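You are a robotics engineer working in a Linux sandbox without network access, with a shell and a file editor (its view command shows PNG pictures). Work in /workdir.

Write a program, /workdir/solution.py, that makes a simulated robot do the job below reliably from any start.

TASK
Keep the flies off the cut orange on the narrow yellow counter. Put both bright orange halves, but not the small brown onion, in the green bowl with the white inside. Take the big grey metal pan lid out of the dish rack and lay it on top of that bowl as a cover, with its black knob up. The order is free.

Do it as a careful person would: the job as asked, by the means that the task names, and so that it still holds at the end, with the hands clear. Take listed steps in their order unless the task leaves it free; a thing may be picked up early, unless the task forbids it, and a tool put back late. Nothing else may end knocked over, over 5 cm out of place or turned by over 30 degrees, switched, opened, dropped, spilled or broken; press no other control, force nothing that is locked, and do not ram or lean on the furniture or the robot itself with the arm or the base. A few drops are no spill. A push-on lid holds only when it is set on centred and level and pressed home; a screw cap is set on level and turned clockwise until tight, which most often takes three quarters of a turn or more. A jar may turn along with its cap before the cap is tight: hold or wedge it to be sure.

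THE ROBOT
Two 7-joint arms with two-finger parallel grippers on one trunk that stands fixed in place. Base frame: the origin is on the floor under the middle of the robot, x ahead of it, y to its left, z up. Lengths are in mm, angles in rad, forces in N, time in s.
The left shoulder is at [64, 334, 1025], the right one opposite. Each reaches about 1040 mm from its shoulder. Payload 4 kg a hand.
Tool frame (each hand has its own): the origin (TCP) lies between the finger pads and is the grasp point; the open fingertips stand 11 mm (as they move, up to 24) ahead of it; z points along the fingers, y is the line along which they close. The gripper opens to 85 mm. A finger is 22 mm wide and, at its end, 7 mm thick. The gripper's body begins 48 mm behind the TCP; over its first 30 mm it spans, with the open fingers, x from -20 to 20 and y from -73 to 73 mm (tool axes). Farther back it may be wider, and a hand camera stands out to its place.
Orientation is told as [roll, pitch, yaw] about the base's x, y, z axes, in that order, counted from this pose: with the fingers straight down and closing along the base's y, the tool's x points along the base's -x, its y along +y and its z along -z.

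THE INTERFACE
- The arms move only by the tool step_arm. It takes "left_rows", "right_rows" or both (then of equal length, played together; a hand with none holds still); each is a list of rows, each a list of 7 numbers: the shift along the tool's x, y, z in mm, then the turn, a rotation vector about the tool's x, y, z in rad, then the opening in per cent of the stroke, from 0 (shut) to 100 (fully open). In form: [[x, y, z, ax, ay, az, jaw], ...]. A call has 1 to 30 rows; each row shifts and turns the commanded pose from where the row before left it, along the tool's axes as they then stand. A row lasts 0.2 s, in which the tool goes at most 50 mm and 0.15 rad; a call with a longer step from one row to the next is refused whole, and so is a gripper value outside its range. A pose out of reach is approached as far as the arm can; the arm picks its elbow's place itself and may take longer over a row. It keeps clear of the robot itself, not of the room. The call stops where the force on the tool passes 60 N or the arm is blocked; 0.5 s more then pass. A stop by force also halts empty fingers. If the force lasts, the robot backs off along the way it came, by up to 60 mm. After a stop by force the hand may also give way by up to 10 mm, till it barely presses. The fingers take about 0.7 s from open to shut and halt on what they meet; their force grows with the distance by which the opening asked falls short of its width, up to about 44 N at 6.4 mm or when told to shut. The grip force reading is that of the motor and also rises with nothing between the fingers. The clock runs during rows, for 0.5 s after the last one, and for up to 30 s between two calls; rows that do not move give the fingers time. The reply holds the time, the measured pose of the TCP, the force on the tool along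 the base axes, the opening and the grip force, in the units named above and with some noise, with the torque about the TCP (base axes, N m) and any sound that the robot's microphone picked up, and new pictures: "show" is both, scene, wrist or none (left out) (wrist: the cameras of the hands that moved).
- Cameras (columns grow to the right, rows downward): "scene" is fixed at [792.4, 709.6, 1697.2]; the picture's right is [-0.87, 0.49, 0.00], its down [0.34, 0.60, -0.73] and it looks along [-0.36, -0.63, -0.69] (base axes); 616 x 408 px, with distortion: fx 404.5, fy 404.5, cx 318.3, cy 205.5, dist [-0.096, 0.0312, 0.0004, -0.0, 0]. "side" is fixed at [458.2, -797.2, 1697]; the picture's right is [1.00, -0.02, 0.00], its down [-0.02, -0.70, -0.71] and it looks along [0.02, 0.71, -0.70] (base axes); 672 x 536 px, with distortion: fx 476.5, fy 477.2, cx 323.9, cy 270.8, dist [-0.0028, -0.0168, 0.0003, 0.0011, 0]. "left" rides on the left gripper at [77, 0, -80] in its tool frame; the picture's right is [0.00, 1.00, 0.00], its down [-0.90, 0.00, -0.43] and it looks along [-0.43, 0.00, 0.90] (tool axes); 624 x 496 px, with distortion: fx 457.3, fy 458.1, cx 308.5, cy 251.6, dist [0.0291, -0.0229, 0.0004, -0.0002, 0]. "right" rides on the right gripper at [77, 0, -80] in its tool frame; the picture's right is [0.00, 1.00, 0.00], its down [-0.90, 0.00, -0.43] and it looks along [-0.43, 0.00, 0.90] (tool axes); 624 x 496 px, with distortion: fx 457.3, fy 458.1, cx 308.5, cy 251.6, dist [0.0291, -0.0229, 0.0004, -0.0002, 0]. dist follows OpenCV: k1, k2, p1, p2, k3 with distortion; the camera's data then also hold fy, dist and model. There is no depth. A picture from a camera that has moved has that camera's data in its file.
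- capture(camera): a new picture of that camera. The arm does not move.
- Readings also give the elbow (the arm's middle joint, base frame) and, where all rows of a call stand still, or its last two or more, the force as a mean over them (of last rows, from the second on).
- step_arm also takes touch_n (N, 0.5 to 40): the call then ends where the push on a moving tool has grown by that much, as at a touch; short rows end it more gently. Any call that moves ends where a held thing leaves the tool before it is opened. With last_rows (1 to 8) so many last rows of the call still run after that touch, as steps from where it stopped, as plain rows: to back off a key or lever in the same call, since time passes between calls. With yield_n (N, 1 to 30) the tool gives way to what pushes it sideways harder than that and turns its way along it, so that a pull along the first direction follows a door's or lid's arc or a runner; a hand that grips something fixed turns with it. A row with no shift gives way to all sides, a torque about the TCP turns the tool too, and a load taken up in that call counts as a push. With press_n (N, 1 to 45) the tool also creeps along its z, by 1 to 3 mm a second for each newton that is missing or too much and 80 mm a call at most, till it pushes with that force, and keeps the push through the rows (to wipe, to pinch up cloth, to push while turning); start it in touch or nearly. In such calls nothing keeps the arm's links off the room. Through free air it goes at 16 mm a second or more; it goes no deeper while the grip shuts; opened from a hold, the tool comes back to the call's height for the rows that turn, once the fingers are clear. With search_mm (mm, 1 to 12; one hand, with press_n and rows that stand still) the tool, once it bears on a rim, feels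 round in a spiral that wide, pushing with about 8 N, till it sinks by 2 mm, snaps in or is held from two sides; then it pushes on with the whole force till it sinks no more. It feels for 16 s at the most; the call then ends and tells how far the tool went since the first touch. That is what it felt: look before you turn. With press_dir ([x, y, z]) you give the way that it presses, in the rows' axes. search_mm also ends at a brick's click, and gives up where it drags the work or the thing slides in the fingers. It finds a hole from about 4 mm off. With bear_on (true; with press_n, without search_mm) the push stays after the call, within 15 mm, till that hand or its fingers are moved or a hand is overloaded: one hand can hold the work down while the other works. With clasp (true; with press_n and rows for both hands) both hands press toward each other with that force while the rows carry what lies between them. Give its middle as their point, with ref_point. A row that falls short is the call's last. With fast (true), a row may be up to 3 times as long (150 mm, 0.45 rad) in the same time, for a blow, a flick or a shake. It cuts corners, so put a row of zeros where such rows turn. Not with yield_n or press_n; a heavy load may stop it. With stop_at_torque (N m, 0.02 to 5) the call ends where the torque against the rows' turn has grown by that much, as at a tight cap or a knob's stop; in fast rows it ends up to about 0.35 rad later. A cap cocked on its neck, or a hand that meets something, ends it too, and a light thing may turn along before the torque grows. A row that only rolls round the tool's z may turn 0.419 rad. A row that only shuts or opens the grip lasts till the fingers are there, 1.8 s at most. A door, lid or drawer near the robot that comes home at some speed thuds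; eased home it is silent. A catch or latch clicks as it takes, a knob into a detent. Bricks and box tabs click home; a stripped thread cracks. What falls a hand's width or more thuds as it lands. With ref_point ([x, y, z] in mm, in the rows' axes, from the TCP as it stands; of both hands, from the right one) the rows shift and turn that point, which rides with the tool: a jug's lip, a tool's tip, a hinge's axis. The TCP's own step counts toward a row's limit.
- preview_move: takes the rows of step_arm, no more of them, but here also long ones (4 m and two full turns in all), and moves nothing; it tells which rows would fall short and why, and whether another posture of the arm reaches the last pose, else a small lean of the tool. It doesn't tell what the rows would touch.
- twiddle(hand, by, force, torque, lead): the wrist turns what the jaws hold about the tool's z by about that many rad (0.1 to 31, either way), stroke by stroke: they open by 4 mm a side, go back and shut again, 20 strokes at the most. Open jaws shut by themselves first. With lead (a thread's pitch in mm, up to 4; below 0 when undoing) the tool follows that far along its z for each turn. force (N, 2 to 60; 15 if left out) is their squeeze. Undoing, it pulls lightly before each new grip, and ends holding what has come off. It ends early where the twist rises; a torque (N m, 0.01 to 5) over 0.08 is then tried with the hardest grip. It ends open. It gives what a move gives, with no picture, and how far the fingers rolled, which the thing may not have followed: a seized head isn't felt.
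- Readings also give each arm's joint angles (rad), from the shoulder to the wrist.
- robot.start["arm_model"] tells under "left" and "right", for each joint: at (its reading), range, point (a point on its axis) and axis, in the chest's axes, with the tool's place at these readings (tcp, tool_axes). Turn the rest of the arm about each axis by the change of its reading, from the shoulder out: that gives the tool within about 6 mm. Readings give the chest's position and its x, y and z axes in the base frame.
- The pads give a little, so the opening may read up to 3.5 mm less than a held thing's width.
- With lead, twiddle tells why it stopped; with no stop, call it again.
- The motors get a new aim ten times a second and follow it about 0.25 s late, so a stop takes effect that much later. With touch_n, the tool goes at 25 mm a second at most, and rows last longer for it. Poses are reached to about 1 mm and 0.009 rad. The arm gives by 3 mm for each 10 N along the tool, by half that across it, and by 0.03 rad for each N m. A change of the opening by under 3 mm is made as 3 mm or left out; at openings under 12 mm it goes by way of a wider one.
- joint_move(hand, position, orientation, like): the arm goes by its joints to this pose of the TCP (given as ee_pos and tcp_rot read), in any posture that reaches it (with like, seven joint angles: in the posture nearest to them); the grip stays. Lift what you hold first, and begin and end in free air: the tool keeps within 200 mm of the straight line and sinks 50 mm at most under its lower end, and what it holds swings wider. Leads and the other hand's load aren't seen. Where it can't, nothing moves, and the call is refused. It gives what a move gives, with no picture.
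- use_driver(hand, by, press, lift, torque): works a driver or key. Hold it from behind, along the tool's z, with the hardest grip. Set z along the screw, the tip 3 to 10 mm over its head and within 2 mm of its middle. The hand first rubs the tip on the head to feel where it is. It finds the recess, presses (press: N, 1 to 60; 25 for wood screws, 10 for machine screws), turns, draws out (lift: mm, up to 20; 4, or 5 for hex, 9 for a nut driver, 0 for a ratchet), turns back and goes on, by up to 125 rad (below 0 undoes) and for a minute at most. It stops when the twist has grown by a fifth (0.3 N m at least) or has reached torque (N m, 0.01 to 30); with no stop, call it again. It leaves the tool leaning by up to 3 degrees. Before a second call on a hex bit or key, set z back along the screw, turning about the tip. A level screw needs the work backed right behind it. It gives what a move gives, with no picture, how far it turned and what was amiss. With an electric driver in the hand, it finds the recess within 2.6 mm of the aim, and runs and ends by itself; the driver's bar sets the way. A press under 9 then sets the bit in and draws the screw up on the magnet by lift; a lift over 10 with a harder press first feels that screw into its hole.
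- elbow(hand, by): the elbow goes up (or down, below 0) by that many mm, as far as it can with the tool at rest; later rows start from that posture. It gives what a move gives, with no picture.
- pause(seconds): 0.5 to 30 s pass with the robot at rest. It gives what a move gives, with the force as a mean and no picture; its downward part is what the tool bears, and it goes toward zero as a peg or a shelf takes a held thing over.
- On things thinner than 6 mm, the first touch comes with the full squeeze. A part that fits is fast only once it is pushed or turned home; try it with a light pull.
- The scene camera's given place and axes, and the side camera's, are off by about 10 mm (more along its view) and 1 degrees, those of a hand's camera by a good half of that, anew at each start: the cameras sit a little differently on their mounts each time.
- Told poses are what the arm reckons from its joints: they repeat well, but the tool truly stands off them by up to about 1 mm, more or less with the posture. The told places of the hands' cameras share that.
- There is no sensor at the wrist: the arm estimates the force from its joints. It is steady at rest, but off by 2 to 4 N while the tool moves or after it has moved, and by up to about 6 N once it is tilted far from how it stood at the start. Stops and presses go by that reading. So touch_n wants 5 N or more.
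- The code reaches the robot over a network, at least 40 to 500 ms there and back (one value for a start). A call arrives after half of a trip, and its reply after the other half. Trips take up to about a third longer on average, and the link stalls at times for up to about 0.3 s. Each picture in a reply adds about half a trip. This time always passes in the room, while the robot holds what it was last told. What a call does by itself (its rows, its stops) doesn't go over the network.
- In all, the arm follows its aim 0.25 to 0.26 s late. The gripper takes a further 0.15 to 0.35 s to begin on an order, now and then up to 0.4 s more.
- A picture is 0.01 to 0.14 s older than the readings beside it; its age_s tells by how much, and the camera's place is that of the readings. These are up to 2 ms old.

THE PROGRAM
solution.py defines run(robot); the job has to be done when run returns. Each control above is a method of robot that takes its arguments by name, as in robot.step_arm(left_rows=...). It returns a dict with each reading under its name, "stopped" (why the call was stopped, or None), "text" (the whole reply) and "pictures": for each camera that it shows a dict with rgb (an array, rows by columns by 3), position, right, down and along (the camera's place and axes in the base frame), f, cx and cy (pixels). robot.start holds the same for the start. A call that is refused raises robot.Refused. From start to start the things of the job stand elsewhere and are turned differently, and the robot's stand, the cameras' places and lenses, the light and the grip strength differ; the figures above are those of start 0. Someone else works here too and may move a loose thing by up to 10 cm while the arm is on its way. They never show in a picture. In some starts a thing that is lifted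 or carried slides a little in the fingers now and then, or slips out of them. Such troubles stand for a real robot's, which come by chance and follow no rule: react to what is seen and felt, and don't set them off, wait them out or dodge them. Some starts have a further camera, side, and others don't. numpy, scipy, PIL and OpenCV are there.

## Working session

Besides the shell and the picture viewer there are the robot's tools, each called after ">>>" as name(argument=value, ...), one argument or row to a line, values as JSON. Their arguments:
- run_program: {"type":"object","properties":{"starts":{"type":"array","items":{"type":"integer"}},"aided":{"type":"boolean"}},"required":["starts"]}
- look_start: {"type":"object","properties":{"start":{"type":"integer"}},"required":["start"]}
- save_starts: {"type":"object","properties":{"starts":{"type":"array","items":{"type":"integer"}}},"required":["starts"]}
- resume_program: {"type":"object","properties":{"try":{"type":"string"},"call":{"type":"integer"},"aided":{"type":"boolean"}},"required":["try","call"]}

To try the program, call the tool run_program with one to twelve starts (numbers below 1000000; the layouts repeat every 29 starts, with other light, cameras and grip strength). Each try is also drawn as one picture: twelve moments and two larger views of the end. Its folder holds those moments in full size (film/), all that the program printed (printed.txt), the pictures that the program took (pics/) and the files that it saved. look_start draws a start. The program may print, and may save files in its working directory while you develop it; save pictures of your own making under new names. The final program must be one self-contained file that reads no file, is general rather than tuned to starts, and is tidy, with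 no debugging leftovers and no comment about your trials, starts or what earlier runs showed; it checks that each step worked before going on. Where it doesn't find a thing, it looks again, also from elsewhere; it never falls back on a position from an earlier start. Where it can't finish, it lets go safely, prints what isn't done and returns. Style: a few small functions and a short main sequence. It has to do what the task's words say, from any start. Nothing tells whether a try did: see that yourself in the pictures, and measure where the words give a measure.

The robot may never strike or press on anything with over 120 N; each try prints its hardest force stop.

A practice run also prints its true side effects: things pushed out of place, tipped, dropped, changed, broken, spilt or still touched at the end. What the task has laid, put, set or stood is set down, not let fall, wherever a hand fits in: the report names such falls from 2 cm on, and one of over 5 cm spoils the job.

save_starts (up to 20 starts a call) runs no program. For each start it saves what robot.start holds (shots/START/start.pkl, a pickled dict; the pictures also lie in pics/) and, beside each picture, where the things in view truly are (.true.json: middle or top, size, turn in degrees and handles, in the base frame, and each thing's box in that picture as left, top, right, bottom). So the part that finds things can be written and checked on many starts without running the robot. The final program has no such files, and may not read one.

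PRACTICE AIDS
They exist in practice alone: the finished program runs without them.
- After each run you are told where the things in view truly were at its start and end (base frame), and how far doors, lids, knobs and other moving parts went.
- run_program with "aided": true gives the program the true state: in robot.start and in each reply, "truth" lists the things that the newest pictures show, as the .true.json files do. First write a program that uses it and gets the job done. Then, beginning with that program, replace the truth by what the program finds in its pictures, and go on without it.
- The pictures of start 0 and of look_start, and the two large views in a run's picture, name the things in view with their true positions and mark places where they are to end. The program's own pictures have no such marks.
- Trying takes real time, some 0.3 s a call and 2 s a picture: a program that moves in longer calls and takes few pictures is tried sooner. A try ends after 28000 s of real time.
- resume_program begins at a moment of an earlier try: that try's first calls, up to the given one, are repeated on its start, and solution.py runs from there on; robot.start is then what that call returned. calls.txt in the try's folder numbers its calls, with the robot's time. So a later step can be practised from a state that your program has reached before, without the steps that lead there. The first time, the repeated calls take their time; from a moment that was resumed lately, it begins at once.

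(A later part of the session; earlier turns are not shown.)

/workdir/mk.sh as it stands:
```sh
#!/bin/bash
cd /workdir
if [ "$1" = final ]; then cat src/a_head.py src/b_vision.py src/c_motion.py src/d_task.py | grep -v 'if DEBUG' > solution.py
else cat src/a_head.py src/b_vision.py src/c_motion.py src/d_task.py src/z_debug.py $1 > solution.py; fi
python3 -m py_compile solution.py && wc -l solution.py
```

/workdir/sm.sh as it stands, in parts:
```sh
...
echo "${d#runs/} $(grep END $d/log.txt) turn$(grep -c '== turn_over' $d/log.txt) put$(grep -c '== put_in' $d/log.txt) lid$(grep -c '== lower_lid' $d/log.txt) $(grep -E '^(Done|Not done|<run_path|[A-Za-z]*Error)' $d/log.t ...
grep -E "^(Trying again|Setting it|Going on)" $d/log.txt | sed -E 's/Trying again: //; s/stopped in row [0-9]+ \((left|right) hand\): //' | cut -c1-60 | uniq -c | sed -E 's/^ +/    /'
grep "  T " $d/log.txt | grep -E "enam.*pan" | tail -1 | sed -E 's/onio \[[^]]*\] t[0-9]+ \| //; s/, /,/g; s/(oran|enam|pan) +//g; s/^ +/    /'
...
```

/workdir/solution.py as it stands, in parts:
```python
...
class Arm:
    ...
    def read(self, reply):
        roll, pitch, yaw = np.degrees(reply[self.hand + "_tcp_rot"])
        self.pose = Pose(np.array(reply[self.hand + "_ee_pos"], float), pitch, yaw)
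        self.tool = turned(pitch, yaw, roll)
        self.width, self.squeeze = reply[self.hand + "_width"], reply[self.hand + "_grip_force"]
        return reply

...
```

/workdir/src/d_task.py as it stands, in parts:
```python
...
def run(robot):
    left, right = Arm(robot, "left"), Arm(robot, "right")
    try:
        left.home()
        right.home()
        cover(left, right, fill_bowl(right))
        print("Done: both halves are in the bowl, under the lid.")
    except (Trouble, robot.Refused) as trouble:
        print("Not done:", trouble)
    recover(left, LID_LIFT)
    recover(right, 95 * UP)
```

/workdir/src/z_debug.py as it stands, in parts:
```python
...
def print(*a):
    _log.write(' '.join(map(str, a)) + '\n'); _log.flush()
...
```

View /workdir/v/m.png

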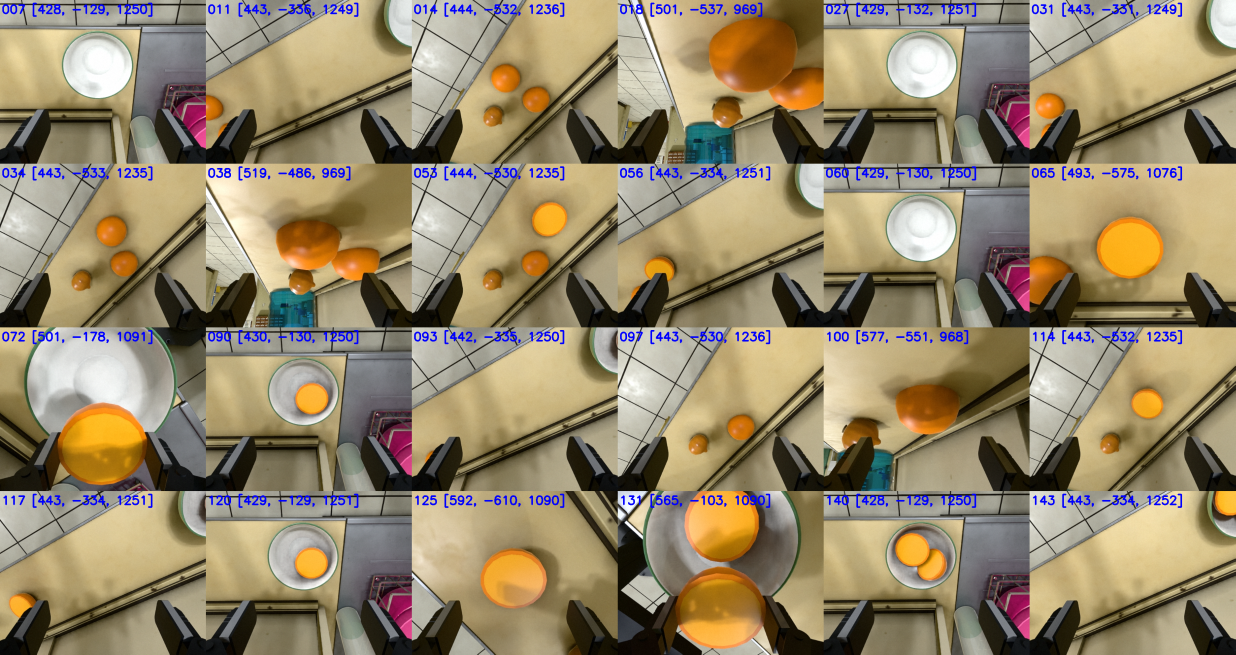

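```bash
cd /workdir && python3 - <<'EOF'
p='src/d_task.py'
s=open(p).read()
old='''        print("Not done:", trouble)
'''
new='''        print(f"Not done: the orange is not safely covered ({trouble}).")
'''
assert s.count(old)==1
open(p,'w').write(s.replace(old,new))
EOF
./mk.sh final && cp solution.py final_v7.py && diff final_v6.py final_v7.py
```

```text
946 solution.py
944c944
<         print("Not done:", trouble)
---
>         print(f"Not done: the orange is not safely covered ({trouble}).")
```

>>> run_program(
  starts=[705334,714474,442888,791560,909304,327885,111653,446686,372120,909197,687667,942517],
)

```text
start 705334: the program ran to its end; ended at 429 s after 190 calls; force stops 0; side effects: none; picture: runs/060_start705334/film.png
truly, at the start (base frame, mm): orange half middle [550.0, -255.0, 914.0], turned 0.0 degrees; enamel bowl middle [557.0, -84.0, 925.0], turned 122.0 degrees; orange half middle [596.0, -374.0, 914.0], turned 109.0 degrees; pan lid middle [605.0, 415.0, 1030.0], turned 180.0 degrees; onion middle [563.0, -495.0, 921.0], turned 0.0 degrees; salad bowl middle [705.0, 195.0, 1002.0], turned 0.0 degrees; dish soap bottle middle [735.0, 38.0, 1026.0], turned 0.0 degrees; mixing bowl middle [705.0, 195.0, 962.0], turned 0.0 degrees
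truly, at the end (base frame, mm): orange half middle [533.0, -107.0, 923.0], turned -2.0 degrees; enamel bowl middle [557.0, -84.0, 925.0], turned 122.0 degrees; orange half middle [580.0, -62.0, 935.0], turned -111.0 degrees; pan lid middle [553.0, -81.0, 978.0], turned 165.0 degrees; left hutch door middle [726.0, -353.0, 1199.0], slid to 0.0 (shut 0.0, open 500.0); onion middle [563.0, -495.0, 921.0], turned 0.0 degrees; salad bowl middle [705.0, 195.0, 1002.0], turned 0.0 degrees; mixing bowl middle [705.0, 195.0, 962.0], turned 0.0 degrees
truly, parts that move: left hutch door slides from 0 (shut) to 500 (open) mm: 0 at the start, 0 to 0 on the way, 0 at the end; counter drawer slides from 0 (shut) to 312 (open) mm: 45 at the start, 45 to 45 on the way, 45 at the end; right hutch door slides from 0 (shut) to 500 (open) mm: 0 at the start, 0 to 0 on the way, 0 at the end
Trying again: stopped in row 9 (right hand): the held thing left the tool; the commanded pose is now the measured one
Done: both halves are in the bowl, under the lid.

start 714474: the program ran to its end; ended at 311 s after 186 calls; force stops 0; side effects: none; picture: runs/060_start714474/film.png
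truly, at the start (base frame, mm): orange half middle [513.0, -618.0, 914.0], turned -5.0 degrees; enamel bowl middle [569.0, -256.0, 925.0], turned -154.0 degrees; orange half middle [629.0, -582.0, 914.0], turned 54.0 degrees; pan lid middle [605.0, 365.0, 1030.0], turned 180.0 degrees; dish soap bottle middle [735.0, -12.0, 1026.0], turned 0.0 degrees; salad bowl middle [705.0, 145.0, 1002.0], turned 0.0 degrees; mixing bowl middle [705.0, 145.0, 962.0], turned 0.0 degrees; left hutch door middle [726.0, -403.0, 1199.0], slid to 0.0 (shut 0.0, open 500.0)
truly, at the end (base frame, mm): orange half middle [562.0, -224.0, 935.0], turned 24.0 degrees; enamel bowl middle [569.0, -256.0, 925.0], turned -154.0 degrees; orange half middle [576.0, -288.0, 923.0], turned -86.0 degrees; pan lid middle [569.0, -257.0, 978.0], turned 156.0 degrees; left hutch door middle [726.0, -403.0, 1199.0], slid to 0.0 (shut 0.0, open 500.0); salad bowl middle [705.0, 145.0, 1002.0], turned 0.0 degrees; mixing bowl middle [705.0, 145.0, 962.0], turned 0.0 degrees
truly, parts that move: left hutch door slides from 0 (shut) to 500 (open) mm: 0 at the start, 0 to 0 on the way, 0 at the end; counter drawer slides from 0 (shut) to 312 (open) mm: 45 at the start, 45 to 45 on the way, 45 at the end; right hutch door slides from 0 (shut) to 500 (open) mm: 0 at the start, 0 to 0 on the way, 0 at the end
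Trying again: the half is no longer where it was seen
Trying again: stopped in row 5 (right hand): the held thing left the tool; the commanded pose is now the measured one
Done: both halves are in the bowl, under the lid.

start 442888: the program ran to its end; ended at 249 s after 147 calls; force stops 0; side effects: none; picture: runs/060_start442888/film.png
truly, at the start (base frame, mm): orange half middle [600.0, -339.0, 914.0], turned -68.0 degrees; enamel bowl middle [564.0, -142.0, 925.0], turned 179.0 degrees; orange half middle [580.0, -461.0, 914.0], turned -119.0 degrees; pan lid middle [605.0, 365.0, 1030.0], turned 180.0 degrees; left hutch door middle [726.0, -403.0, 1199.0], slid to 0.0 (shut 0.0, open 500.0); salad bowl middle [705.0, 145.0, 1002.0], turned 0.0 degrees; dish soap bottle middle [735.0, -12.0, 1026.0], turned 0.0 degrees; mixing bowl middle [705.0, 145.0, 962.0], turned 0.0 degrees
truly, at the end (base frame, mm): orange half middle [552.0, -175.0, 924.0], turned 81.0 degrees; enamel bowl middle [564.0, -143.0, 925.0], turned 179.0 degrees; orange half middle [573.0, -113.0, 934.0], turned 108.0 degrees; pan lid middle [560.0, -145.0, 979.0], turned 161.0 degrees; left hutch door middle [726.0, -403.0, 1199.0], slid to 0.0 (shut 0.0, open 500.0); onion middle [563.0, -571.0, 921.0], turned 0.0 degrees; salad bowl middle [705.0, 145.0, 1002.0], turned 0.0 degrees; mixing bowl middle [705.0, 145.0, 962.0], turned 0.0 degrees
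truly, parts that move: left hutch door slides from 0 (shut) to 500 (open) mm: 0 at the start, 0 to 0 on the way, 0 at the end; counter drawer slides from 0 (shut) to 312 (open) mm: 45 at the start, 45 to 45 on the way, 45 at the end; right hutch door slides from 0 (shut) to 500 (open) mm: 0 at the start, 0 to 0 on the way, 0 at the end
Done: both halves are in the bowl, under the lid.

start 791560: the program ran to its end; ended at 258 s after 151 calls; force stops 0; side effects: none; picture: runs/060_start791560/film.png
truly, at the start (base frame, mm): orange half middle [513.0, -463.0, 914.0], turned 66.0 degrees; enamel bowl middle [593.0, -257.0, 925.0], turned -143.0 degrees; orange half middle [494.0, -595.0, 915.0], turned -82.0 degrees; pan lid middle [605.0, 415.0, 1030.0], turned 180.0 degrees; dish soap bottle middle [735.0, 38.0, 1026.0], turned 0.0 degrees; salad bowl middle [705.0, 195.0, 1002.0], turned 0.0 degrees; mixing bowl middle [705.0, 195.0, 962.0], turned 0.0 degrees; left hutch door middle [726.0, -353.0, 1199.0], slid to 0.0 (shut 0.0, open 500.0)
truly, at the end (base frame, mm): orange half middle [618.0, -278.0, 923.0], turned -103.0 degrees; enamel bowl middle [593.0, -257.0, 925.0], turned -143.0 degrees; orange half middle [568.0, -236.0, 935.0], turned -28.0 degrees; pan lid middle [582.0, -258.0, 978.0], turned 154.0 degrees; left hutch door middle [726.0, -353.0, 1199.0], slid to 0.0 (shut 0.0, open 500.0); salad bowl middle [705.0, 195.0, 1002.0], turned 0.0 degrees; mixing bowl middle [705.0, 195.0, 962.0], turned 0.0 degrees
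truly, parts that move: left hutch door slides from 0 (shut) to 500 (open) mm: 0 at the start, 0 to 0 on the way, 0 at the end; right hutch door slides from 0 (shut) to 500 (open) mm: 0 at the start, 0 to 0 on the way, 0 at the end; counter drawer slides from 0 (shut) to 312 (open) mm: 45 at the start, 45 to 45 on the way, 45 at the end
Done: both halves are in the bowl, under the lid.

start 909304: the program ran to its end; ended at 388 s after 213 calls; force stops 0; side effects: none; picture: runs/060_start909304/film.png
truly, at the start (base frame, mm): orange half middle [650.0, -290.0, 914.0], turned -11.0 degrees; enamel bowl middle [607.0, -86.0, 925.0], turned 141.0 degrees; orange half middle [589.0, -689.0, 914.0], turned -167.0 degrees; pan lid middle [655.0, 465.0, 1030.0], turned 180.0 degrees; left hutch door middle [776.0, -303.0, 1199.0], slid to 0.0 (shut 0.0, open 500.0)
truly, at the end (base frame, mm): orange half middle [629.0, -108.0, 923.0], turned 82.0 degrees; enamel bowl middle [606.0, -85.0, 925.0], turned 140.0 degrees; orange half middle [585.0, -61.0, 936.0], turned 126.0 degrees; pan lid middle [605.0, -84.0, 978.0], turned 168.0 degrees; left hutch door middle [776.0, -303.0, 1199.0], slid to 0.0 (shut 0.0, open 500.0); salad bowl middle [755.0, 245.0, 1002.0], turned 0.0 degrees; onion middle [613.0, -583.0, 921.0], turned 0.0 degrees; mixing bowl middle [755.0, 245.0, 962.0], turned 0.0 degrees
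truly, parts that move: left hutch door slides from 0 (shut) to 500 (open) mm: 0 at the start, 0 to 0 on the way, 0 at the end; right hutch door slides from 0 (shut) to 500 (open) mm: 0 at the start, 0 to 0 on the way, 0 at the end; counter drawer slides from 0 (shut) to 312 (open) mm: 45 at the start, 45 to 45 on the way, 45 at the end
Trying again: stopped in row 17 (right hand): the held thing left the tool; the commanded pose is now the measured one
Trying again: the fingers closed on nothing
Trying again: stopped in row 6 (right hand): the held thing left the tool; the commanded pose is now the measured one
Trying again: stopped in row 5 (right hand): the held thing left the tool; the commanded pose is now the measured one
Done: both halves are in the bowl, under the lid.

start 327885: the program ran to its end; ended at 296 s after 167 calls; force stops 0; side effects: none; picture: runs/060_start327885/film.png
truly, at the start (base frame, mm): orange half middle [613.0, -278.0, 914.0], turned 114.0 degrees; enamel bowl middle [561.0, -105.0, 925.0], turned 171.0 degrees; orange half middle [583.0, -461.0, 914.0], turned -60.0 degrees; pan lid middle [605.0, 365.0, 1030.0], turned 180.0 degrees; left hutch door middle [726.0, -403.0, 1199.0], slid to 0.0 (shut 0.0, open 500.0); salad bowl middle [705.0, 145.0, 1002.0], turned 0.0 degrees; dish soap bottle middle [735.0, -12.0, 1026.0], turned 0.0 degrees; mixing bowl middle [705.0, 145.0, 962.0], turned 0.0 degrees
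truly, at the end (base frame, mm): orange half middle [589.0, -124.0, 923.0], turned -115.0 degrees; enamel bowl middle [562.0, -105.0, 925.0], turned 172.0 degrees; orange half middle [535.0, -88.0, 935.0], turned -19.0 degrees; pan lid middle [561.0, -104.0, 979.0], turned 165.0 degrees; left hutch door middle [726.0, -403.0, 1199.0], slid to 0.0 (shut 0.0, open 500.0); onion middle [563.0, -588.0, 921.0], turned 0.0 degrees; salad bowl middle [705.0, 145.0, 1002.0], turned 0.0 degrees; mixing bowl middle [705.0, 145.0, 962.0], turned 0.0 degrees
truly, parts that move: left hutch door slides from 0 (shut) to 500 (open) mm: 0 at the start, 0 to 0 on the way, 0 at the end; counter drawer slides from 0 (shut) to 312 (open) mm: 45 at the start, 45 to 45 on the way, 45 at the end; right hutch door slides from 0 (shut) to 500 (open) mm: 0 at the start, 0 to 0 on the way, 0 at the end
Trying again: the half is no longer where it was seen
Done: both halves are in the bowl, under the lid.

start 111653: the program ran to its end; ended at 284 s after 166 calls; force stops 0; side effects: none; picture: runs/060_start111653/film.png
truly, at the start (base frame, mm): orange half middle [541.0, -424.0, 914.0], turned 59.0 degrees; enamel bowl middle [547.0, -188.0, 925.0], turned 12.0 degrees; orange half middle [544.0, -634.0, 914.0], turned 172.0 degrees; pan lid middle [605.0, 415.0, 1030.0], turned 180.0 degrees; left hutch door middle [726.0, -353.0, 1199.0], slid to 0.0 (shut 0.0, open 500.0); dish soap bottle middle [735.0, 38.0, 1026.0], turned 0.0 degrees
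truly, at the end (base frame, mm): orange half middle [542.0, -220.0, 924.0], turned -32.0 degrees; enamel bowl middle [547.0, -188.0, 925.0], turned 11.0 degrees; orange half middle [550.0, -156.0, 935.0], turned 121.0 degrees; pan lid middle [548.0, -190.0, 979.0], turned 158.0 degrees; left hutch door middle [726.0, -353.0, 1199.0], slid to 0.0 (shut 0.0, open 500.0); salad bowl middle [705.0, 195.0, 1002.0], turned 0.0 degrees; mixing bowl middle [705.0, 195.0, 962.0], turned 0.0 degrees
truly, parts that move: left hutch door slides from 0 (shut) to 500 (open) mm: 0 at the start, 0 to 0 on the way, 0 at the end; counter drawer slides from 0 (shut) to 312 (open) mm: 45 at the start, 45 to 45 on the way, 45 at the end; right hutch door slides from 0 (shut) to 500 (open) mm: 0 at the start, 0 to 0 on the way, 0 at the end
Trying again: the fingers closed on nothing
Done: both halves are in the bowl, under the lid.

start 446686: the program ran to its end; ended at 413 s after 195 calls; force stops 0; side effects: none; picture: runs/060_start446686/film.png
truly, at the start (base frame, mm): orange half middle [550.0, -474.0, 914.0], turned 14.0 degrees; enamel bowl middle [587.0, -325.0, 925.0], turned 92.0 degrees; orange half middle [693.0, -550.0, 914.0], turned 78.0 degrees; pan lid middle [655.0, 465.0, 1030.0], turned 180.0 degrees; left hutch door middle [776.0, -303.0, 1199.0], slid to 0.0 (shut 0.0, open 500.0)
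truly, at the end (base frame, mm): orange half middle [623.0, -311.0, 924.0], turned -127.0 degrees; enamel bowl middle [592.0, -322.0, 925.0], turned 92.0 degrees; orange half middle [563.0, -334.0, 935.0], turned 54.0 degrees; pan lid middle [593.0, -319.0, 979.0], turned 157.0 degrees; left hutch door middle [776.0, -303.0, 1199.0], slid to 0.0 (shut 0.0, open 500.0); salad bowl middle [755.0, 245.0, 1002.0], turned 0.0 degrees; mixing bowl middle [755.0, 245.0, 962.0], turned 0.0 degrees
truly, parts that move: left hutch door slides from 0 (shut) to 500 (open) mm: 0 at the start, 0 to 0 on the way, 0 at the end; right hutch door slides from 0 (shut) to 500 (open) mm: 0 at the start, 0 to 0 on the way, 0 at the end; counter drawer slides from 0 (shut) to 312 (open) mm: 45 at the start, 45 to 45 on the way, 45 at the end
Trying again: stopped in row 14 (right hand): the held thing left the tool; the commanded pose is now the measured one
Trying again: stopped in row 5 (right hand): the held thing left the tool; the commanded pose is now the measured one
Trying again: stopped in row 11 (right hand): the held thing left the tool; the commanded pose is now the measured one
Trying again: stopped in row 17 (right hand): the held thing left the tool; the commanded pose is now the measured one
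Done: both halves are in the bowl, under the lid.

start 372120: the program ran to its end; ended at 268 s after 147 calls; force stops 0; side effects: none; picture: runs/060_start372120/film.png
truly, at the start (base frame, mm): orange half middle [526.0, -392.0, 914.0], turned 126.0 degrees; enamel bowl middle [563.0, -45.0, 925.0], turned -156.0 degrees; orange half middle [510.0, -551.0, 914.0], turned -70.0 degrees; pan lid middle [605.0, 465.0, 1030.0], turned 180.0 degrees; left hutch door middle [726.0, -303.0, 1199.0], slid to 0.0 (shut 0.0, open 500.0); dish soap bottle middle [735.0, 88.0, 1026.0], turned 0.0 degrees
truly, at the end (base frame, mm): orange half middle [569.0, -76.0, 923.0], turned -110.0 degrees; enamel bowl middle [563.0, -43.0, 925.0], turned -156.0 degrees; orange half middle [556.0, -12.0, 935.0], turned 107.0 degrees; pan lid middle [557.0, -43.0, 978.0], turned 167.0 degrees; left hutch door middle [726.0, -303.0, 1199.0], slid to 0.0 (shut 0.0, open 500.0); salad bowl middle [705.0, 245.0, 1002.0], turned 0.0 degrees; mixing bowl middle [705.0, 245.0, 962.0], turned 0.0 degrees
truly, parts that move: left hutch door slides from 0 (shut) to 500 (open) mm: 0 at the start, 0 to 0 on the way, 0 at the end; right hutch door slides from 0 (shut) to 500 (open) mm: 0 at the start, 0 to 0 on the way, 0 at the end; counter drawer slides from 0 (shut) to 312 (open) mm: 45 at the start, 45 to 45 on the way, 45 at the end
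Done: both halves are in the bowl, under the lid.

start 909197: the program ran to its end; ended at 287 s after 163 calls; force stops 0; side effects: none; picture: runs/060_start909197/film.png
truly, at the start (base frame, mm): orange half middle [524.0, -431.0, 914.0], turned -172.0 degrees; enamel bowl middle [538.0, -147.0, 925.0], turned -3.0 degrees; orange half middle [506.0, -619.0, 914.0], turned 147.0 degrees; pan lid middle [605.0, 365.0, 1030.0], turned 180.0 degrees; salad bowl middle [705.0, 145.0, 1002.0], turned 0.0 degrees; dish soap bottle middle [735.0, -12.0, 1026.0], turned 0.0 degrees
truly, at the end (base frame, mm): orange half middle [528.0, -180.0, 924.0], turned -173.0 degrees; enamel bowl middle [538.0, -147.0, 925.0], turned -3.0 degrees; orange half middle [547.0, -118.0, 931.0], turned 169.0 degrees; pan lid middle [541.0, -153.0, 980.0], turned 160.0 degrees; left hutch door middle [726.0, -403.0, 1199.0], slid to 0.0 (shut 0.0, open 500.0); salad bowl middle [705.0, 145.0, 1002.0], turned 0.0 degrees; mixing bowl middle [705.0, 145.0, 962.0], turned 0.0 degrees
truly, parts that move: left hutch door slides from 0 (shut) to 500 (open) mm: 0 at the start, 0 to 0 on the way, 0 at the end; counter drawer slides from 0 (shut) to 312 (open) mm: 45 at the start, 45 to 45 on the way, 45 at the end; right hutch door slides from 0 (shut) to 500 (open) mm: 0 at the start, 0 to 0 on the way, 0 at the end
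Trying again: the half is no longer where it was seen
Done: both halves are in the bowl, under the lid.

start 687667: the program ran to its end; ended at 287 s after 168 calls; force stops 0; side effects: none; picture: runs/060_start687667/film.png
truly, at the start (base frame, mm): orange half middle [565.0, -284.0, 914.0], turned -167.0 degrees; enamel bowl middle [561.0, -105.0, 925.0], turned 125.0 degrees; orange half middle [598.0, -415.0, 914.0], turned -6.0 degrees; pan lid middle [605.0, 415.0, 1030.0], turned 180.0 degrees; dish soap bottle middle [735.0, 38.0, 1026.0], turned 0.0 degrees; salad bowl middle [705.0, 195.0, 1002.0], turned 0.0 degrees; left hutch door middle [726.0, -353.0, 1199.0], slid to 0.0 (shut 0.0, open 500.0); mixing bowl middle [705.0, 195.0, 962.0], turned 0.0 degrees
truly, at the end (base frame, mm): orange half middle [564.0, -138.0, 923.0], turned -169.0 degrees; enamel bowl middle [561.0, -105.0, 925.0], turned 125.0 degrees; orange half middle [558.0, -73.0, 936.0], turned 41.0 degrees; pan lid middle [556.0, -104.0, 978.0], turned 163.0 degrees; left hutch door middle [726.0, -353.0, 1199.0], slid to 0.0 (shut 0.0, open 500.0); onion middle [563.0, -503.0, 921.0], turned 0.0 degrees; salad bowl middle [705.0, 195.0, 1002.0], turned 0.0 degrees; mixing bowl middle [705.0, 195.0, 962.0], turned 0.0 degrees
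truly, parts that move: left hutch door slides from 0 (shut) to 500 (open) mm: 0 at the start, 0 to 0 on the way, 0 at the end; counter drawer slides from 0 (shut) to 312 (open) mm: 45 at the start, 45 to 45 on the way, 45 at the end; right hutch door slides from 0 (shut) to 500 (open) mm: 0 at the start, 0 to 0 on the way, 0 at the end
Trying again: stopped in row 6 (right hand): the held thing left the tool; the commanded pose is now the measured one
Done: both halves are in the bowl, under the lid.

start 942517: the program ran to its end; ended at 259 s after 148 calls; force stops 0; side effects: none; picture: runs/060_start942517/film.png
truly, at the start (base frame, mm): orange half middle [680.0, -494.0, 914.0], turned 107.0 degrees; enamel bowl middle [601.0, -240.0, 925.0], turned 73.0 degrees; orange half middle [548.0, -587.0, 915.0], turned -91.0 degrees; pan lid middle [655.0, 415.0, 1030.0], turned 180.0 degrees; dish soap bottle middle [785.0, 38.0, 1026.0], turned 0.0 degrees; salad bowl middle [755.0, 195.0, 1002.0], turned 0.0 degrees; mixing bowl middle [755.0, 195.0, 962.0], turned 0.0 degrees
truly, at the end (base frame, mm): orange half middle [594.0, -270.0, 924.0], turned -130.0 degrees; enamel bowl middle [601.0, -238.0, 925.0], turned 73.0 degrees; orange half middle [608.0, -207.0, 935.0], turned 112.0 degrees; pan lid middle [600.0, -239.0, 979.0], turned 159.0 degrees; left hutch door middle [776.0, -353.0, 1199.0], slid to 0.0 (shut 0.0, open 500.0); salad bowl middle [755.0, 195.0, 1002.0], turned 0.0 degrees
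truly, parts that move: left hutch door slides from 0 (shut) to 500 (open) mm: 0 at the start, 0 to 0 on the way, 0 at the end; right hutch door slides from 0 (shut) to 500 (open) mm: 0 at the start, 0 to 0 on the way, 0 at the end; counter drawer slides from 0 (shut) to 312 (open) mm: 45 at the start, 45 to 45 on the way, 45 at the end
Done: both halves are in the bowl, under the lid.
```

View /workdir/runs/060_start446686/film.png

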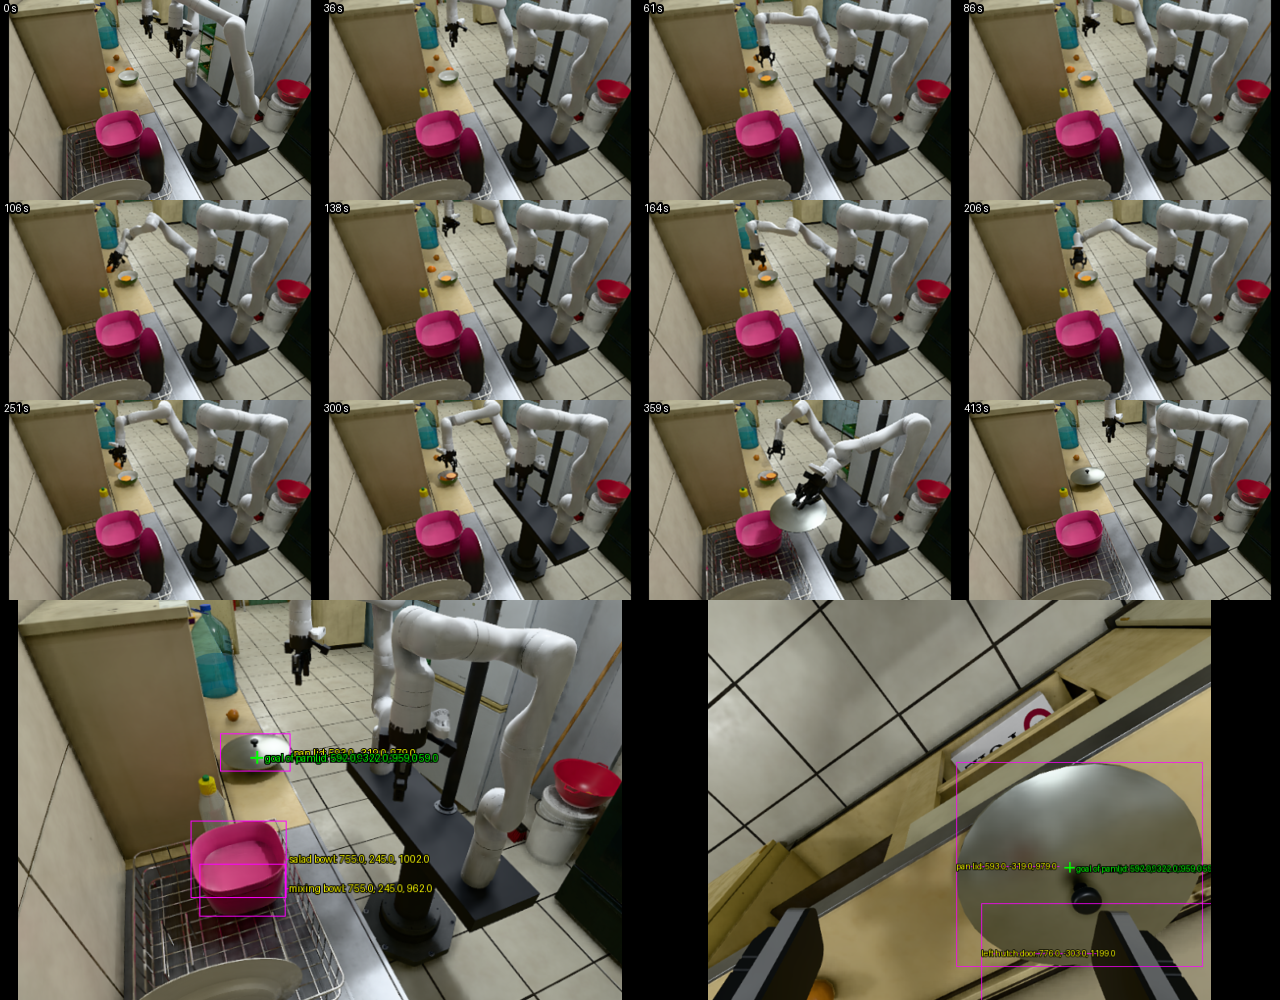

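>>> run_program(
  starts=[923355,784920,770363,405969,418148,290007,319009,348004,377008,464007,493009,522015],
)

```text
start 923355: the program ran to its end; ended at 337 s after 186 calls; force stops 0; side effects: none; picture: runs/061_start923355/film.png
truly, at the start (base frame, mm): orange half middle [506.0, -455.0, 914.0], turned -61.0 degrees; enamel bowl middle [556.0, -116.0, 925.0], turned -37.0 degrees; orange half middle [627.0, -583.0, 914.0], turned -77.0 degrees; pan lid middle [605.0, 365.0, 1030.0], turned 180.0 degrees; left hutch door middle [726.0, -403.0, 1199.0], slid to 0.0 (shut 0.0, open 500.0); salad bowl middle [705.0, 145.0, 1002.0], turned 0.0 degrees; dish soap bottle middle [735.0, -12.0, 1026.0], turned 0.0 degrees; mixing bowl middle [705.0, 145.0, 962.0], turned 0.0 degrees
truly, at the end (base frame, mm): orange half middle [582.0, -137.0, 923.0], turned 92.0 degrees; enamel bowl middle [556.0, -116.0, 925.0], turned -37.0 degrees; orange half middle [531.0, -96.0, 935.0], turned 122.0 degrees; pan lid middle [554.0, -114.0, 978.0], turned 164.0 degrees; left hutch door middle [726.0, -403.0, 1199.0], slid to 0.0 (shut 0.0, open 500.0); salad bowl middle [705.0, 145.0, 1002.0], turned 0.0 degrees; mixing bowl middle [705.0, 145.0, 962.0], turned 0.0 degrees
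truly, parts that move: left hutch door slides from 0 (shut) to 500 (open) mm: 0 at the start, 0 to 0 on the way, 0 at the end; counter drawer slides from 0 (shut) to 312 (open) mm: 45 at the start, 45 to 45 on the way, 45 at the end; right hutch door slides from 0 (shut) to 500 (open) mm: 0 at the start, 0 to 0 on the way, 0 at the end
Trying again: the half is no longer where it was seen
Trying again: stopped in row 5 (right hand): the held thing left the tool; the commanded pose is now the measured one
Done: both halves are in the bowl, under the lid.

start 784920: the program ran to its end; ended at 279 s after 167 calls; force stops 0; side effects: none; picture: runs/061_start784920/film.png
truly, at the start (base frame, mm): orange half middle [529.0, -231.0, 914.0], turned 48.0 degrees; enamel bowl middle [563.0, 26.0, 925.0], turned -164.0 degrees; orange half middle [589.0, -416.0, 914.0], turned -162.0 degrees; pan lid middle [605.0, 515.0, 1030.0], turned 180.0 degrees; left hutch door middle [726.0, -253.0, 1199.0], slid to 0.0 (shut 0.0, open 500.0); dish soap bottle middle [735.0, 138.0, 1026.0], turned 0.0 degrees
truly, at the end (base frame, mm): orange half middle [550.0, -5.0, 923.0], turned -14.0 degrees; enamel bowl middle [563.0, 26.0, 925.0], turned -163.0 degrees; orange half middle [575.0, 56.0, 935.0], turned 148.0 degrees; pan lid middle [562.0, 20.0, 978.0], turned 172.0 degrees; left hutch door middle [726.0, -253.0, 1199.0], slid to 0.0 (shut 0.0, open 500.0); salad bowl middle [705.0, 295.0, 1002.0], turned 0.0 degrees; onion middle [563.0, -527.0, 921.0], turned 0.0 degrees; mixing bowl middle [705.0, 295.0, 962.0], turned 0.0 degrees; dish soap bottle middle [735.0, 138.0, 1026.0], turned 0.0 degrees
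truly, parts that move: left hutch door slides from 0 (shut) to 500 (open) mm: 0 at the start, 0 to 0 on the way, 0 at the end; counter drawer slides from 0 (shut) to 312 (open) mm: 45 at the start, 45 to 45 on the way, 45 at the end; right hutch door slides from 0 (shut) to 500 (open) mm: 0 at the start, 0 to 0 on the way, 0 at the end
Trying again: stopped in row 6 (right hand): the held thing left the tool; the commanded pose is now the measured one
Done: both halves are in the bowl, under the lid.

start 770363: the program ran to its end; ended at 295 s after 168 calls; force stops 0; side effects: none; picture: runs/061_start770363/film.png
truly, at the start (base frame, mm): orange half middle [668.0, -460.0, 914.0], turned 136.0 degrees; enamel bowl middle [579.0, -173.0, 925.0], turned 2.0 degrees; orange half middle [589.0, -806.0, 914.0], turned 73.0 degrees; pan lid middle [655.0, 415.0, 1030.0], turned 180.0 degrees; dish soap bottle middle [785.0, 38.0, 1026.0], turned 0.0 degrees; salad bowl middle [755.0, 195.0, 1002.0], turned 0.0 degrees; mixing bowl middle [755.0, 195.0, 962.0], turned 0.0 degrees; left hutch door middle [776.0, -353.0, 1199.0], slid to 0.0 (shut 0.0, open 500.0)
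truly, at the end (base frame, mm): orange half middle [601.0, -198.0, 923.0], turned -126.0 degrees; enamel bowl middle [579.0, -173.0, 925.0], turned 2.0 degrees; orange half middle [556.0, -151.0, 935.0], turned -118.0 degrees; pan lid middle [571.0, -173.0, 978.0], turned 162.0 degrees; left hutch door middle [776.0, -353.0, 1199.0], slid to 0.0 (shut 0.0, open 500.0); salad bowl middle [755.0, 195.0, 1002.0], turned 0.0 degrees
truly, parts that move: left hutch door slides from 0 (shut) to 500 (open) mm: 0 at the start, 0 to 0 on the way, 0 at the end; right hutch door slides from 0 (shut) to 500 (open) mm: 0 at the start, 0 to 0 on the way, 0 at the end; counter drawer slides from 0 (shut) to 312 (open) mm: 45 at the start, 45 to 45 on the way, 45 at the end
Trying again: the half is no longer where it was seen
Done: both halves are in the bowl, under the lid.

start 405969: the program ran to its end; ended at 263 s after 147 calls; force stops 0; side effects: none; picture: runs/061_start405969/film.png
truly, at the start (base frame, mm): orange half middle [506.0, -283.0, 914.0], turned 70.0 degrees; enamel bowl middle [558.0, -112.0, 925.0], turned 16.0 degrees; orange half middle [610.0, -414.0, 914.0], turned -161.0 degrees; pan lid middle [605.0, 415.0, 1030.0], turned 180.0 degrees; salad bowl middle [705.0, 195.0, 1002.0], turned 0.0 degrees; left hutch door middle [726.0, -353.0, 1199.0], slid to 0.0 (shut 0.0, open 500.0); dish soap bottle middle [735.0, 38.0, 1026.0], turned 0.0 degrees; mixing bowl middle [705.0, 195.0, 962.0], turned 0.0 degrees
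truly, at the end (base frame, mm): orange half middle [545.0, -142.0, 924.0], turned -53.0 degrees; enamel bowl middle [559.0, -110.0, 925.0], turned 14.0 degrees; orange half middle [573.0, -83.0, 931.0], turned 156.0 degrees; pan lid middle [561.0, -112.0, 980.0], turned 163.0 degrees; left hutch door middle [726.0, -353.0, 1199.0], slid to 0.0 (shut 0.0, open 500.0); onion middle [563.0, -550.0, 921.0], turned 0.0 degrees; salad bowl middle [705.0, 195.0, 1002.0], turned 0.0 degrees; mixing bowl middle [705.0, 195.0, 962.0], turned 0.0 degrees
truly, parts that move: left hutch door slides from 0 (shut) to 500 (open) mm: 0 at the start, 0 to 0 on the way, 0 at the end; counter drawer slides from 0 (shut) to 312 (open) mm: 45 at the start, 45 to 45 on the way, 45 at the end; right hutch door slides from 0 (shut) to 500 (open) mm: 0 at the start, 0 to 0 on the way, 0 at the end
Done: both halves are in the bowl, under the lid.

start 418148: the program ran to its end; ended at 315 s after 168 calls; force stops 0; side effects: none; picture: runs/061_start418148/film.png
truly, at the start (base frame, mm): orange half middle [551.0, -536.0, 914.0], turned 92.0 degrees; enamel bowl middle [583.0, -356.0, 925.0], turned 45.0 degrees; orange half middle [534.0, -731.0, 914.0], turned -99.0 degrees; pan lid middle [605.0, 365.0, 1030.0], turned 180.0 degrees; left hutch door middle [726.0, -403.0, 1199.0], slid to 0.0 (shut 0.0, open 500.0); dish soap bottle middle [735.0, -12.0, 1026.0], turned 0.0 degrees; salad bowl middle [705.0, 145.0, 1002.0], turned 0.0 degrees
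truly, at the end (base frame, mm): orange half middle [595.0, -386.0, 923.0], turned 12.0 degrees; enamel bowl middle [583.0, -356.0, 925.0], turned 44.0 degrees; orange half middle [569.0, -327.0, 936.0], turned 82.0 degrees; pan lid middle [580.0, -356.0, 978.0], turned 152.0 degrees; left hutch door middle [726.0, -403.0, 1199.0], slid to 0.0 (shut 0.0, open 500.0); salad bowl middle [705.0, 145.0, 1002.0], turned 0.0 degrees; mixing bowl middle [705.0, 145.0, 962.0], turned 0.0 degrees
truly, parts that move: left hutch door slides from 0 (shut) to 500 (open) mm: 0 at the start, 0 to 0 on the way, 0 at the end; counter drawer slides from 0 (shut) to 312 (open) mm: 45 at the start, 45 to 45 on the way, 45 at the end; right hutch door slides from 0 (shut) to 500 (open) mm: 0 at the start, 0 to 0 on the way, 0 at the end
Trying again: the fingers closed on nothing
Done: both halves are in the bowl, under the lid.

start 290007: the program ran to its end; ended at 288 s after 152 calls; force stops 0; side effects: none; picture: runs/061_start290007/film.png
truly, at the start (base frame, mm): orange half middle [668.0, -460.0, 914.0], turned 136.0 degrees; enamel bowl middle [579.0, -173.0, 925.0], turned 2.0 degrees; orange half middle [589.0, -806.0, 914.0], turned 73.0 degrees; pan lid middle [655.0, 415.0, 1030.0], turned 180.0 degrees; dish soap bottle middle [785.0, 38.0, 1026.0], turned 0.0 degrees; salad bowl middle [755.0, 195.0, 1002.0], turned 0.0 degrees; mixing bowl middle [755.0, 195.0, 962.0], turned 0.0 degrees
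truly, at the end (base frame, mm): orange half middle [580.0, -204.0, 924.0], turned -119.0 degrees; enamel bowl middle [579.0, -172.0, 925.0], turned 2.0 degrees; orange half middle [581.0, -140.0, 935.0], turned -133.0 degrees; pan lid middle [584.0, -174.0, 979.0], turned 160.0 degrees; left hutch door middle [776.0, -353.0, 1199.0], slid to 0.0 (shut 0.0, open 500.0); salad bowl middle [755.0, 195.0, 1002.0], turned 0.0 degrees
truly, parts that move: left hutch door slides from 0 (shut) to 500 (open) mm: 0 at the start, 0 to 0 on the way, 0 at the end; right hutch door slides from 0 (shut) to 500 (open) mm: 0 at the start, 0 to 0 on the way, 0 at the end; counter drawer slides from 0 (shut) to 312 (open) mm: 45 at the start, 45 to 45 on the way, 45 at the end
Done: both halves are in the bowl, under the lid.

start 319009: the program ran to its end; ended at 364 s after 218 calls; force stops 0; side effects: none; picture: runs/061_start319009/film.png
truly, at the start (base frame, mm): orange half middle [650.0, -290.0, 914.0], turned -11.0 degrees; enamel bowl middle [607.0, -86.0, 925.0], turned 141.0 degrees; orange half middle [589.0, -689.0, 914.0], turned -167.0 degrees; pan lid middle [655.0, 465.0, 1030.0], turned 180.0 degrees
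truly, at the end (base frame, mm): orange half middle [626.0, -113.0, 923.0], turned 117.0 degrees; enamel bowl middle [607.0, -86.0, 925.0], turned 141.0 degrees; orange half middle [588.0, -61.0, 936.0], turned 119.0 degrees; pan lid middle [610.0, -88.0, 979.0], turned 172.0 degrees; left hutch door middle [776.0, -303.0, 1199.0], slid to 0.0 (shut 0.0, open 500.0); salad bowl middle [755.0, 245.0, 1002.0], turned 0.0 degrees; onion middle [613.0, -583.0, 921.0], turned 0.0 degrees; mixing bowl middle [755.0, 245.0, 962.0], turned 0.0 degrees
truly, parts that move: left hutch door slides from 0 (shut) to 500 (open) mm: 0 at the start, 0 to 0 on the way, 0 at the end; right hutch door slides from 0 (shut) to 500 (open) mm: 0 at the start, 0 to 0 on the way, 0 at the end; counter drawer slides from 0 (shut) to 312 (open) mm: 45 at the start, 45 to 45 on the way, 45 at the end
Trying again: stopped in row 6 (right hand): the held thing left the tool; the commanded pose is now the measured one
Trying again: stopped in row 8 (right hand): the held thing left the tool; the commanded pose is now the measured one
Trying again: stopped in row 9 (right hand): the held thing left the tool; the commanded pose is now the measured one
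Done: both halves are in the bowl, under the lid.

start 348004: the program ran to its end; ended at 371 s after 213 calls; force stops 0; side effects: none; picture: runs/061_start348004/film.png
truly, at the start (base frame, mm): orange half middle [513.0, -237.0, 914.0], turned -87.0 degrees; enamel bowl middle [570.0, -93.0, 925.0], turned 177.0 degrees; orange half middle [517.0, -384.0, 914.0], turned -27.0 degrees; pan lid middle [605.0, 415.0, 1030.0], turned 180.0 degrees; salad bowl middle [705.0, 195.0, 1002.0], turned 0.0 degrees; dish soap bottle middle [735.0, 38.0, 1026.0], turned 0.0 degrees; left hutch door middle [726.0, -353.0, 1199.0], slid to 0.0 (shut 0.0, open 500.0); mixing bowl middle [705.0, 195.0, 962.0], turned 0.0 degrees
truly, at the end (base frame, mm): orange half middle [580.0, -125.0, 923.0], turned 156.0 degrees; enamel bowl middle [570.0, -93.0, 925.0], turned 177.0 degrees; orange half middle [563.0, -62.0, 935.0], turned 49.0 degrees; pan lid middle [570.0, -91.0, 979.0], turned 164.0 degrees; left hutch door middle [726.0, -353.0, 1199.0], slid to 0.0 (shut 0.0, open 500.0); onion middle [563.0, -511.0, 921.0], turned 0.0 degrees; salad bowl middle [705.0, 195.0, 1002.0], turned 0.0 degrees; mixing bowl middle [705.0, 195.0, 962.0], turned 0.0 degrees
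truly, parts that move: left hutch door slides from 0 (shut) to 500 (open) mm: 0 at the start, 0 to 0 on the way, 0 at the end; counter drawer slides from 0 (shut) to 312 (open) mm: 45 at the start, 45 to 45 on the way, 45 at the end; right hutch door slides from 0 (shut) to 500 (open) mm: 0 at the start, 0 to 0 on the way, 0 at the end
Trying again: stopped in row 8 (right hand): the held thing left the tool; the commanded pose is now the measured one
Trying again: stopped in row 9 (right hand): the held thing left the tool; the commanded pose is now the measured one
Trying again: stopped in row 4 (right hand): the held thing left the tool; the commanded pose is now the measured one
Done: both halves are in the bowl, under the lid.

start 377008: the program ran to its end; ended at 331 s after 147 calls; force stops 0; side effects: none; picture: runs/061_start377008/film.png
truly, at the start (base frame, mm): orange half middle [626.0, -473.0, 914.0], turned 168.0 degrees; enamel bowl middle [530.0, -145.0, 925.0], turned 95.0 degrees; orange half middle [497.0, -522.0, 915.0], turned -41.0 degrees; pan lid middle [605.0, 365.0, 1030.0], turned 180.0 degrees; salad bowl middle [705.0, 145.0, 1002.0], turned 0.0 degrees; dish soap bottle middle [735.0, -12.0, 1026.0], turned 0.0 degrees; mixing bowl middle [705.0, 145.0, 962.0], turned 0.0 degrees; onion middle [563.0, -731.0, 921.0], turned 0.0 degrees
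truly, at the end (base frame, mm): orange half middle [545.0, -175.0, 923.0], turned -127.0 degrees; enamel bowl middle [530.0, -145.0, 925.0], turned 94.0 degrees; orange half middle [514.0, -118.0, 935.0], turned 70.0 degrees; pan lid middle [533.0, -148.0, 978.0], turned 160.0 degrees; left hutch door middle [726.0, -403.0, 1199.0], slid to 0.0 (shut 0.0, open 500.0); salad bowl middle [705.0, 145.0, 1002.0], turned 0.0 degrees; mixing bowl middle [705.0, 145.0, 962.0], turned 0.0 degrees
truly, parts that move: left hutch door slides from 0 (shut) to 500 (open) mm: 0 at the start, 0 to 0 on the way, 0 at the end; counter drawer slides from 0 (shut) to 312 (open) mm: 45 at the start, 45 to 45 on the way, 45 at the end; right hutch door slides from 0 (shut) to 500 (open) mm: 0 at the start, 0 to 0 on the way, 0 at the end
Done: both halves are in the bowl, under the lid.

start 464007: the program ran to its end; ended at 349 s after 190 calls; force stops 0; side effects: none; picture: runs/061_start464007/film.png
truly, at the start (base frame, mm): orange half middle [668.0, -460.0, 914.0], turned 136.0 degrees; enamel bowl middle [579.0, -173.0, 925.0], turned 2.0 degrees; orange half middle [589.0, -806.0, 914.0], turned 73.0 degrees; pan lid middle [655.0, 415.0, 1030.0], turned 180.0 degrees; dish soap bottle middle [785.0, 38.0, 1026.0], turned 0.0 degrees; salad bowl middle [755.0, 195.0, 1002.0], turned 0.0 degrees; left hutch door middle [776.0, -353.0, 1199.0], slid to 0.0 (shut 0.0, open 500.0); mixing bowl middle [755.0, 195.0, 962.0], turned 0.0 degrees
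truly, at the end (base frame, mm): orange half middle [572.0, -206.0, 923.0], turned -110.0 degrees; enamel bowl middle [579.0, -173.0, 925.0], turned 2.0 degrees; orange half middle [585.0, -142.0, 935.0], turned -145.0 degrees; pan lid middle [578.0, -176.0, 978.0], turned 161.0 degrees; left hutch door middle [776.0, -353.0, 1199.0], slid to 0.0 (shut 0.0, open 500.0); salad bowl middle [755.0, 195.0, 1002.0], turned 0.0 degrees
truly, parts that move: left hutch door slides from 0 (shut) to 500 (open) mm: 0 at the start, 0 to 0 on the way, 0 at the end; right hutch door slides from 0 (shut) to 500 (open) mm: 0 at the start, 0 to 0 on the way, 0 at the end; counter drawer slides from 0 (shut) to 312 (open) mm: 45 at the start, 45 to 45 on the way, 45 at the end
Trying again: the half is no longer where it was seen
Done: both halves are in the bowl, under the lid.

start 493009: the program ran to its end; ended at 261 s after 151 calls; force stops 0; side effects: none; picture: runs/061_start493009/film.png
truly, at the start (base frame, mm): orange half middle [650.0, -290.0, 914.0], turned -11.0 degrees; enamel bowl middle [607.0, -86.0, 925.0], turned 141.0 degrees; orange half middle [589.0, -689.0, 914.0], turned -167.0 degrees; pan lid middle [655.0, 465.0, 1030.0], turned 180.0 degrees; dish soap bottle middle [785.0, 88.0, 1026.0], turned 0.0 degrees; salad bowl middle [755.0, 245.0, 1002.0], turned 0.0 degrees; mixing bowl middle [755.0, 245.0, 962.0], turned 0.0 degrees
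truly, at the end (base frame, mm): orange half middle [621.0, -116.0, 923.0], turned 68.0 degrees; enamel bowl middle [607.0, -86.0, 925.0], turned 141.0 degrees; orange half middle [593.0, -58.0, 935.0], turned 138.0 degrees; pan lid middle [605.0, -86.0, 978.0], turned 169.0 degrees; left hutch door middle [776.0, -303.0, 1199.0], slid to 0.0 (shut 0.0, open 500.0); salad bowl middle [754.0, 245.0, 1002.0], turned 0.0 degrees; onion middle [613.0, -583.0, 921.0], turned 0.0 degrees; mixing bowl middle [754.0, 245.0, 962.0], turned 0.0 degrees
truly, parts that move: left hutch door slides from 0 (shut) to 500 (open) mm: 0 at the start, 0 to 0 on the way, 0 at the end; right hutch door slides from 0 (shut) to 500 (open) mm: 0 at the start, 0 to 0 on the way, 0 at the end; counter drawer slides from 0 (shut) to 312 (open) mm: 45 at the start, 45 to 45 on the way, 45 at the end
Done: both halves are in the bowl, under the lid.

start 522015: the program ran to its end; ended at 341 s after 184 calls; force stops 0; side effects: none; picture: runs/061_start522015/film.png
truly, at the start (base frame, mm): orange half middle [592.0, -362.0, 914.0], turned 44.0 degrees; enamel bowl middle [630.0, -105.0, 925.0], turned 85.0 degrees; orange half middle [691.0, -450.0, 914.0], turned 178.0 degrees; pan lid middle [655.0, 415.0, 1030.0], turned 180.0 degrees; left hutch door middle [776.0, -353.0, 1199.0], slid to 0.0 (shut 0.0, open 500.0); onion middle [613.0, -510.0, 921.0], turned 0.0 degrees
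truly, at the end (base frame, mm): orange half middle [613.0, -134.0, 923.0], turned -42.0 degrees; enamel bowl middle [630.0, -105.0, 925.0], turned 84.0 degrees; orange half middle [647.0, -78.0, 935.0], turned -170.0 degrees; pan lid middle [628.0, -109.0, 978.0], turned 168.0 degrees; left hutch door middle [776.0, -353.0, 1199.0], slid to 0.0 (shut 0.0, open 500.0); onion middle [613.0, -510.0, 921.0], turned 0.0 degrees; salad bowl middle [755.0, 195.0, 1002.0], turned 0.0 degrees
truly, parts that move: left hutch door slides from 0 (shut) to 500 (open) mm: 0 at the start, 0 to 0 on the way, 0 at the end; right hutch door slides from 0 (shut) to 500 (open) mm: 0 at the start, 0 to 0 on the way, 0 at the end; counter drawer slides from 0 (shut) to 312 (open) mm: 45 at the start, 45 to 45 on the way, 45 at the end
Trying again: the half is no longer where it was seen
Trying again: stopped in row 10 (right hand): the held thing left the tool; the commanded pose is now the measured one
Done: both halves are in the bowl, under the lid.
```

```bash
cd /workdir && cmp solution.py final_v7.py && echo "solution.py is the tested file"; grep -n -i -E "debug|truth|pickle|open\(|np\.load|imread" solution.py; cat runs/060_*/printed.txt runs/061_*/printed.txt | sed -E 's/stopped in row [0-9]+ //' | sort | uniq -c; echo "tries with a slip: $(grep -l 'left the tool' runs/060_*/printed.txt runs/061_*/printed.txt | wc -l)"
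```

```text
solution.py is the tested file
     24 Done: both halves are in the bowl, under the lid.
     19 Trying again: (right hand): the held thing left the tool; the commanded pose is now the measured one
      3 Trying again: the fingers closed on nothing
      7 Trying again: the half is no longer where it was seen
tries with a slip: 10
```

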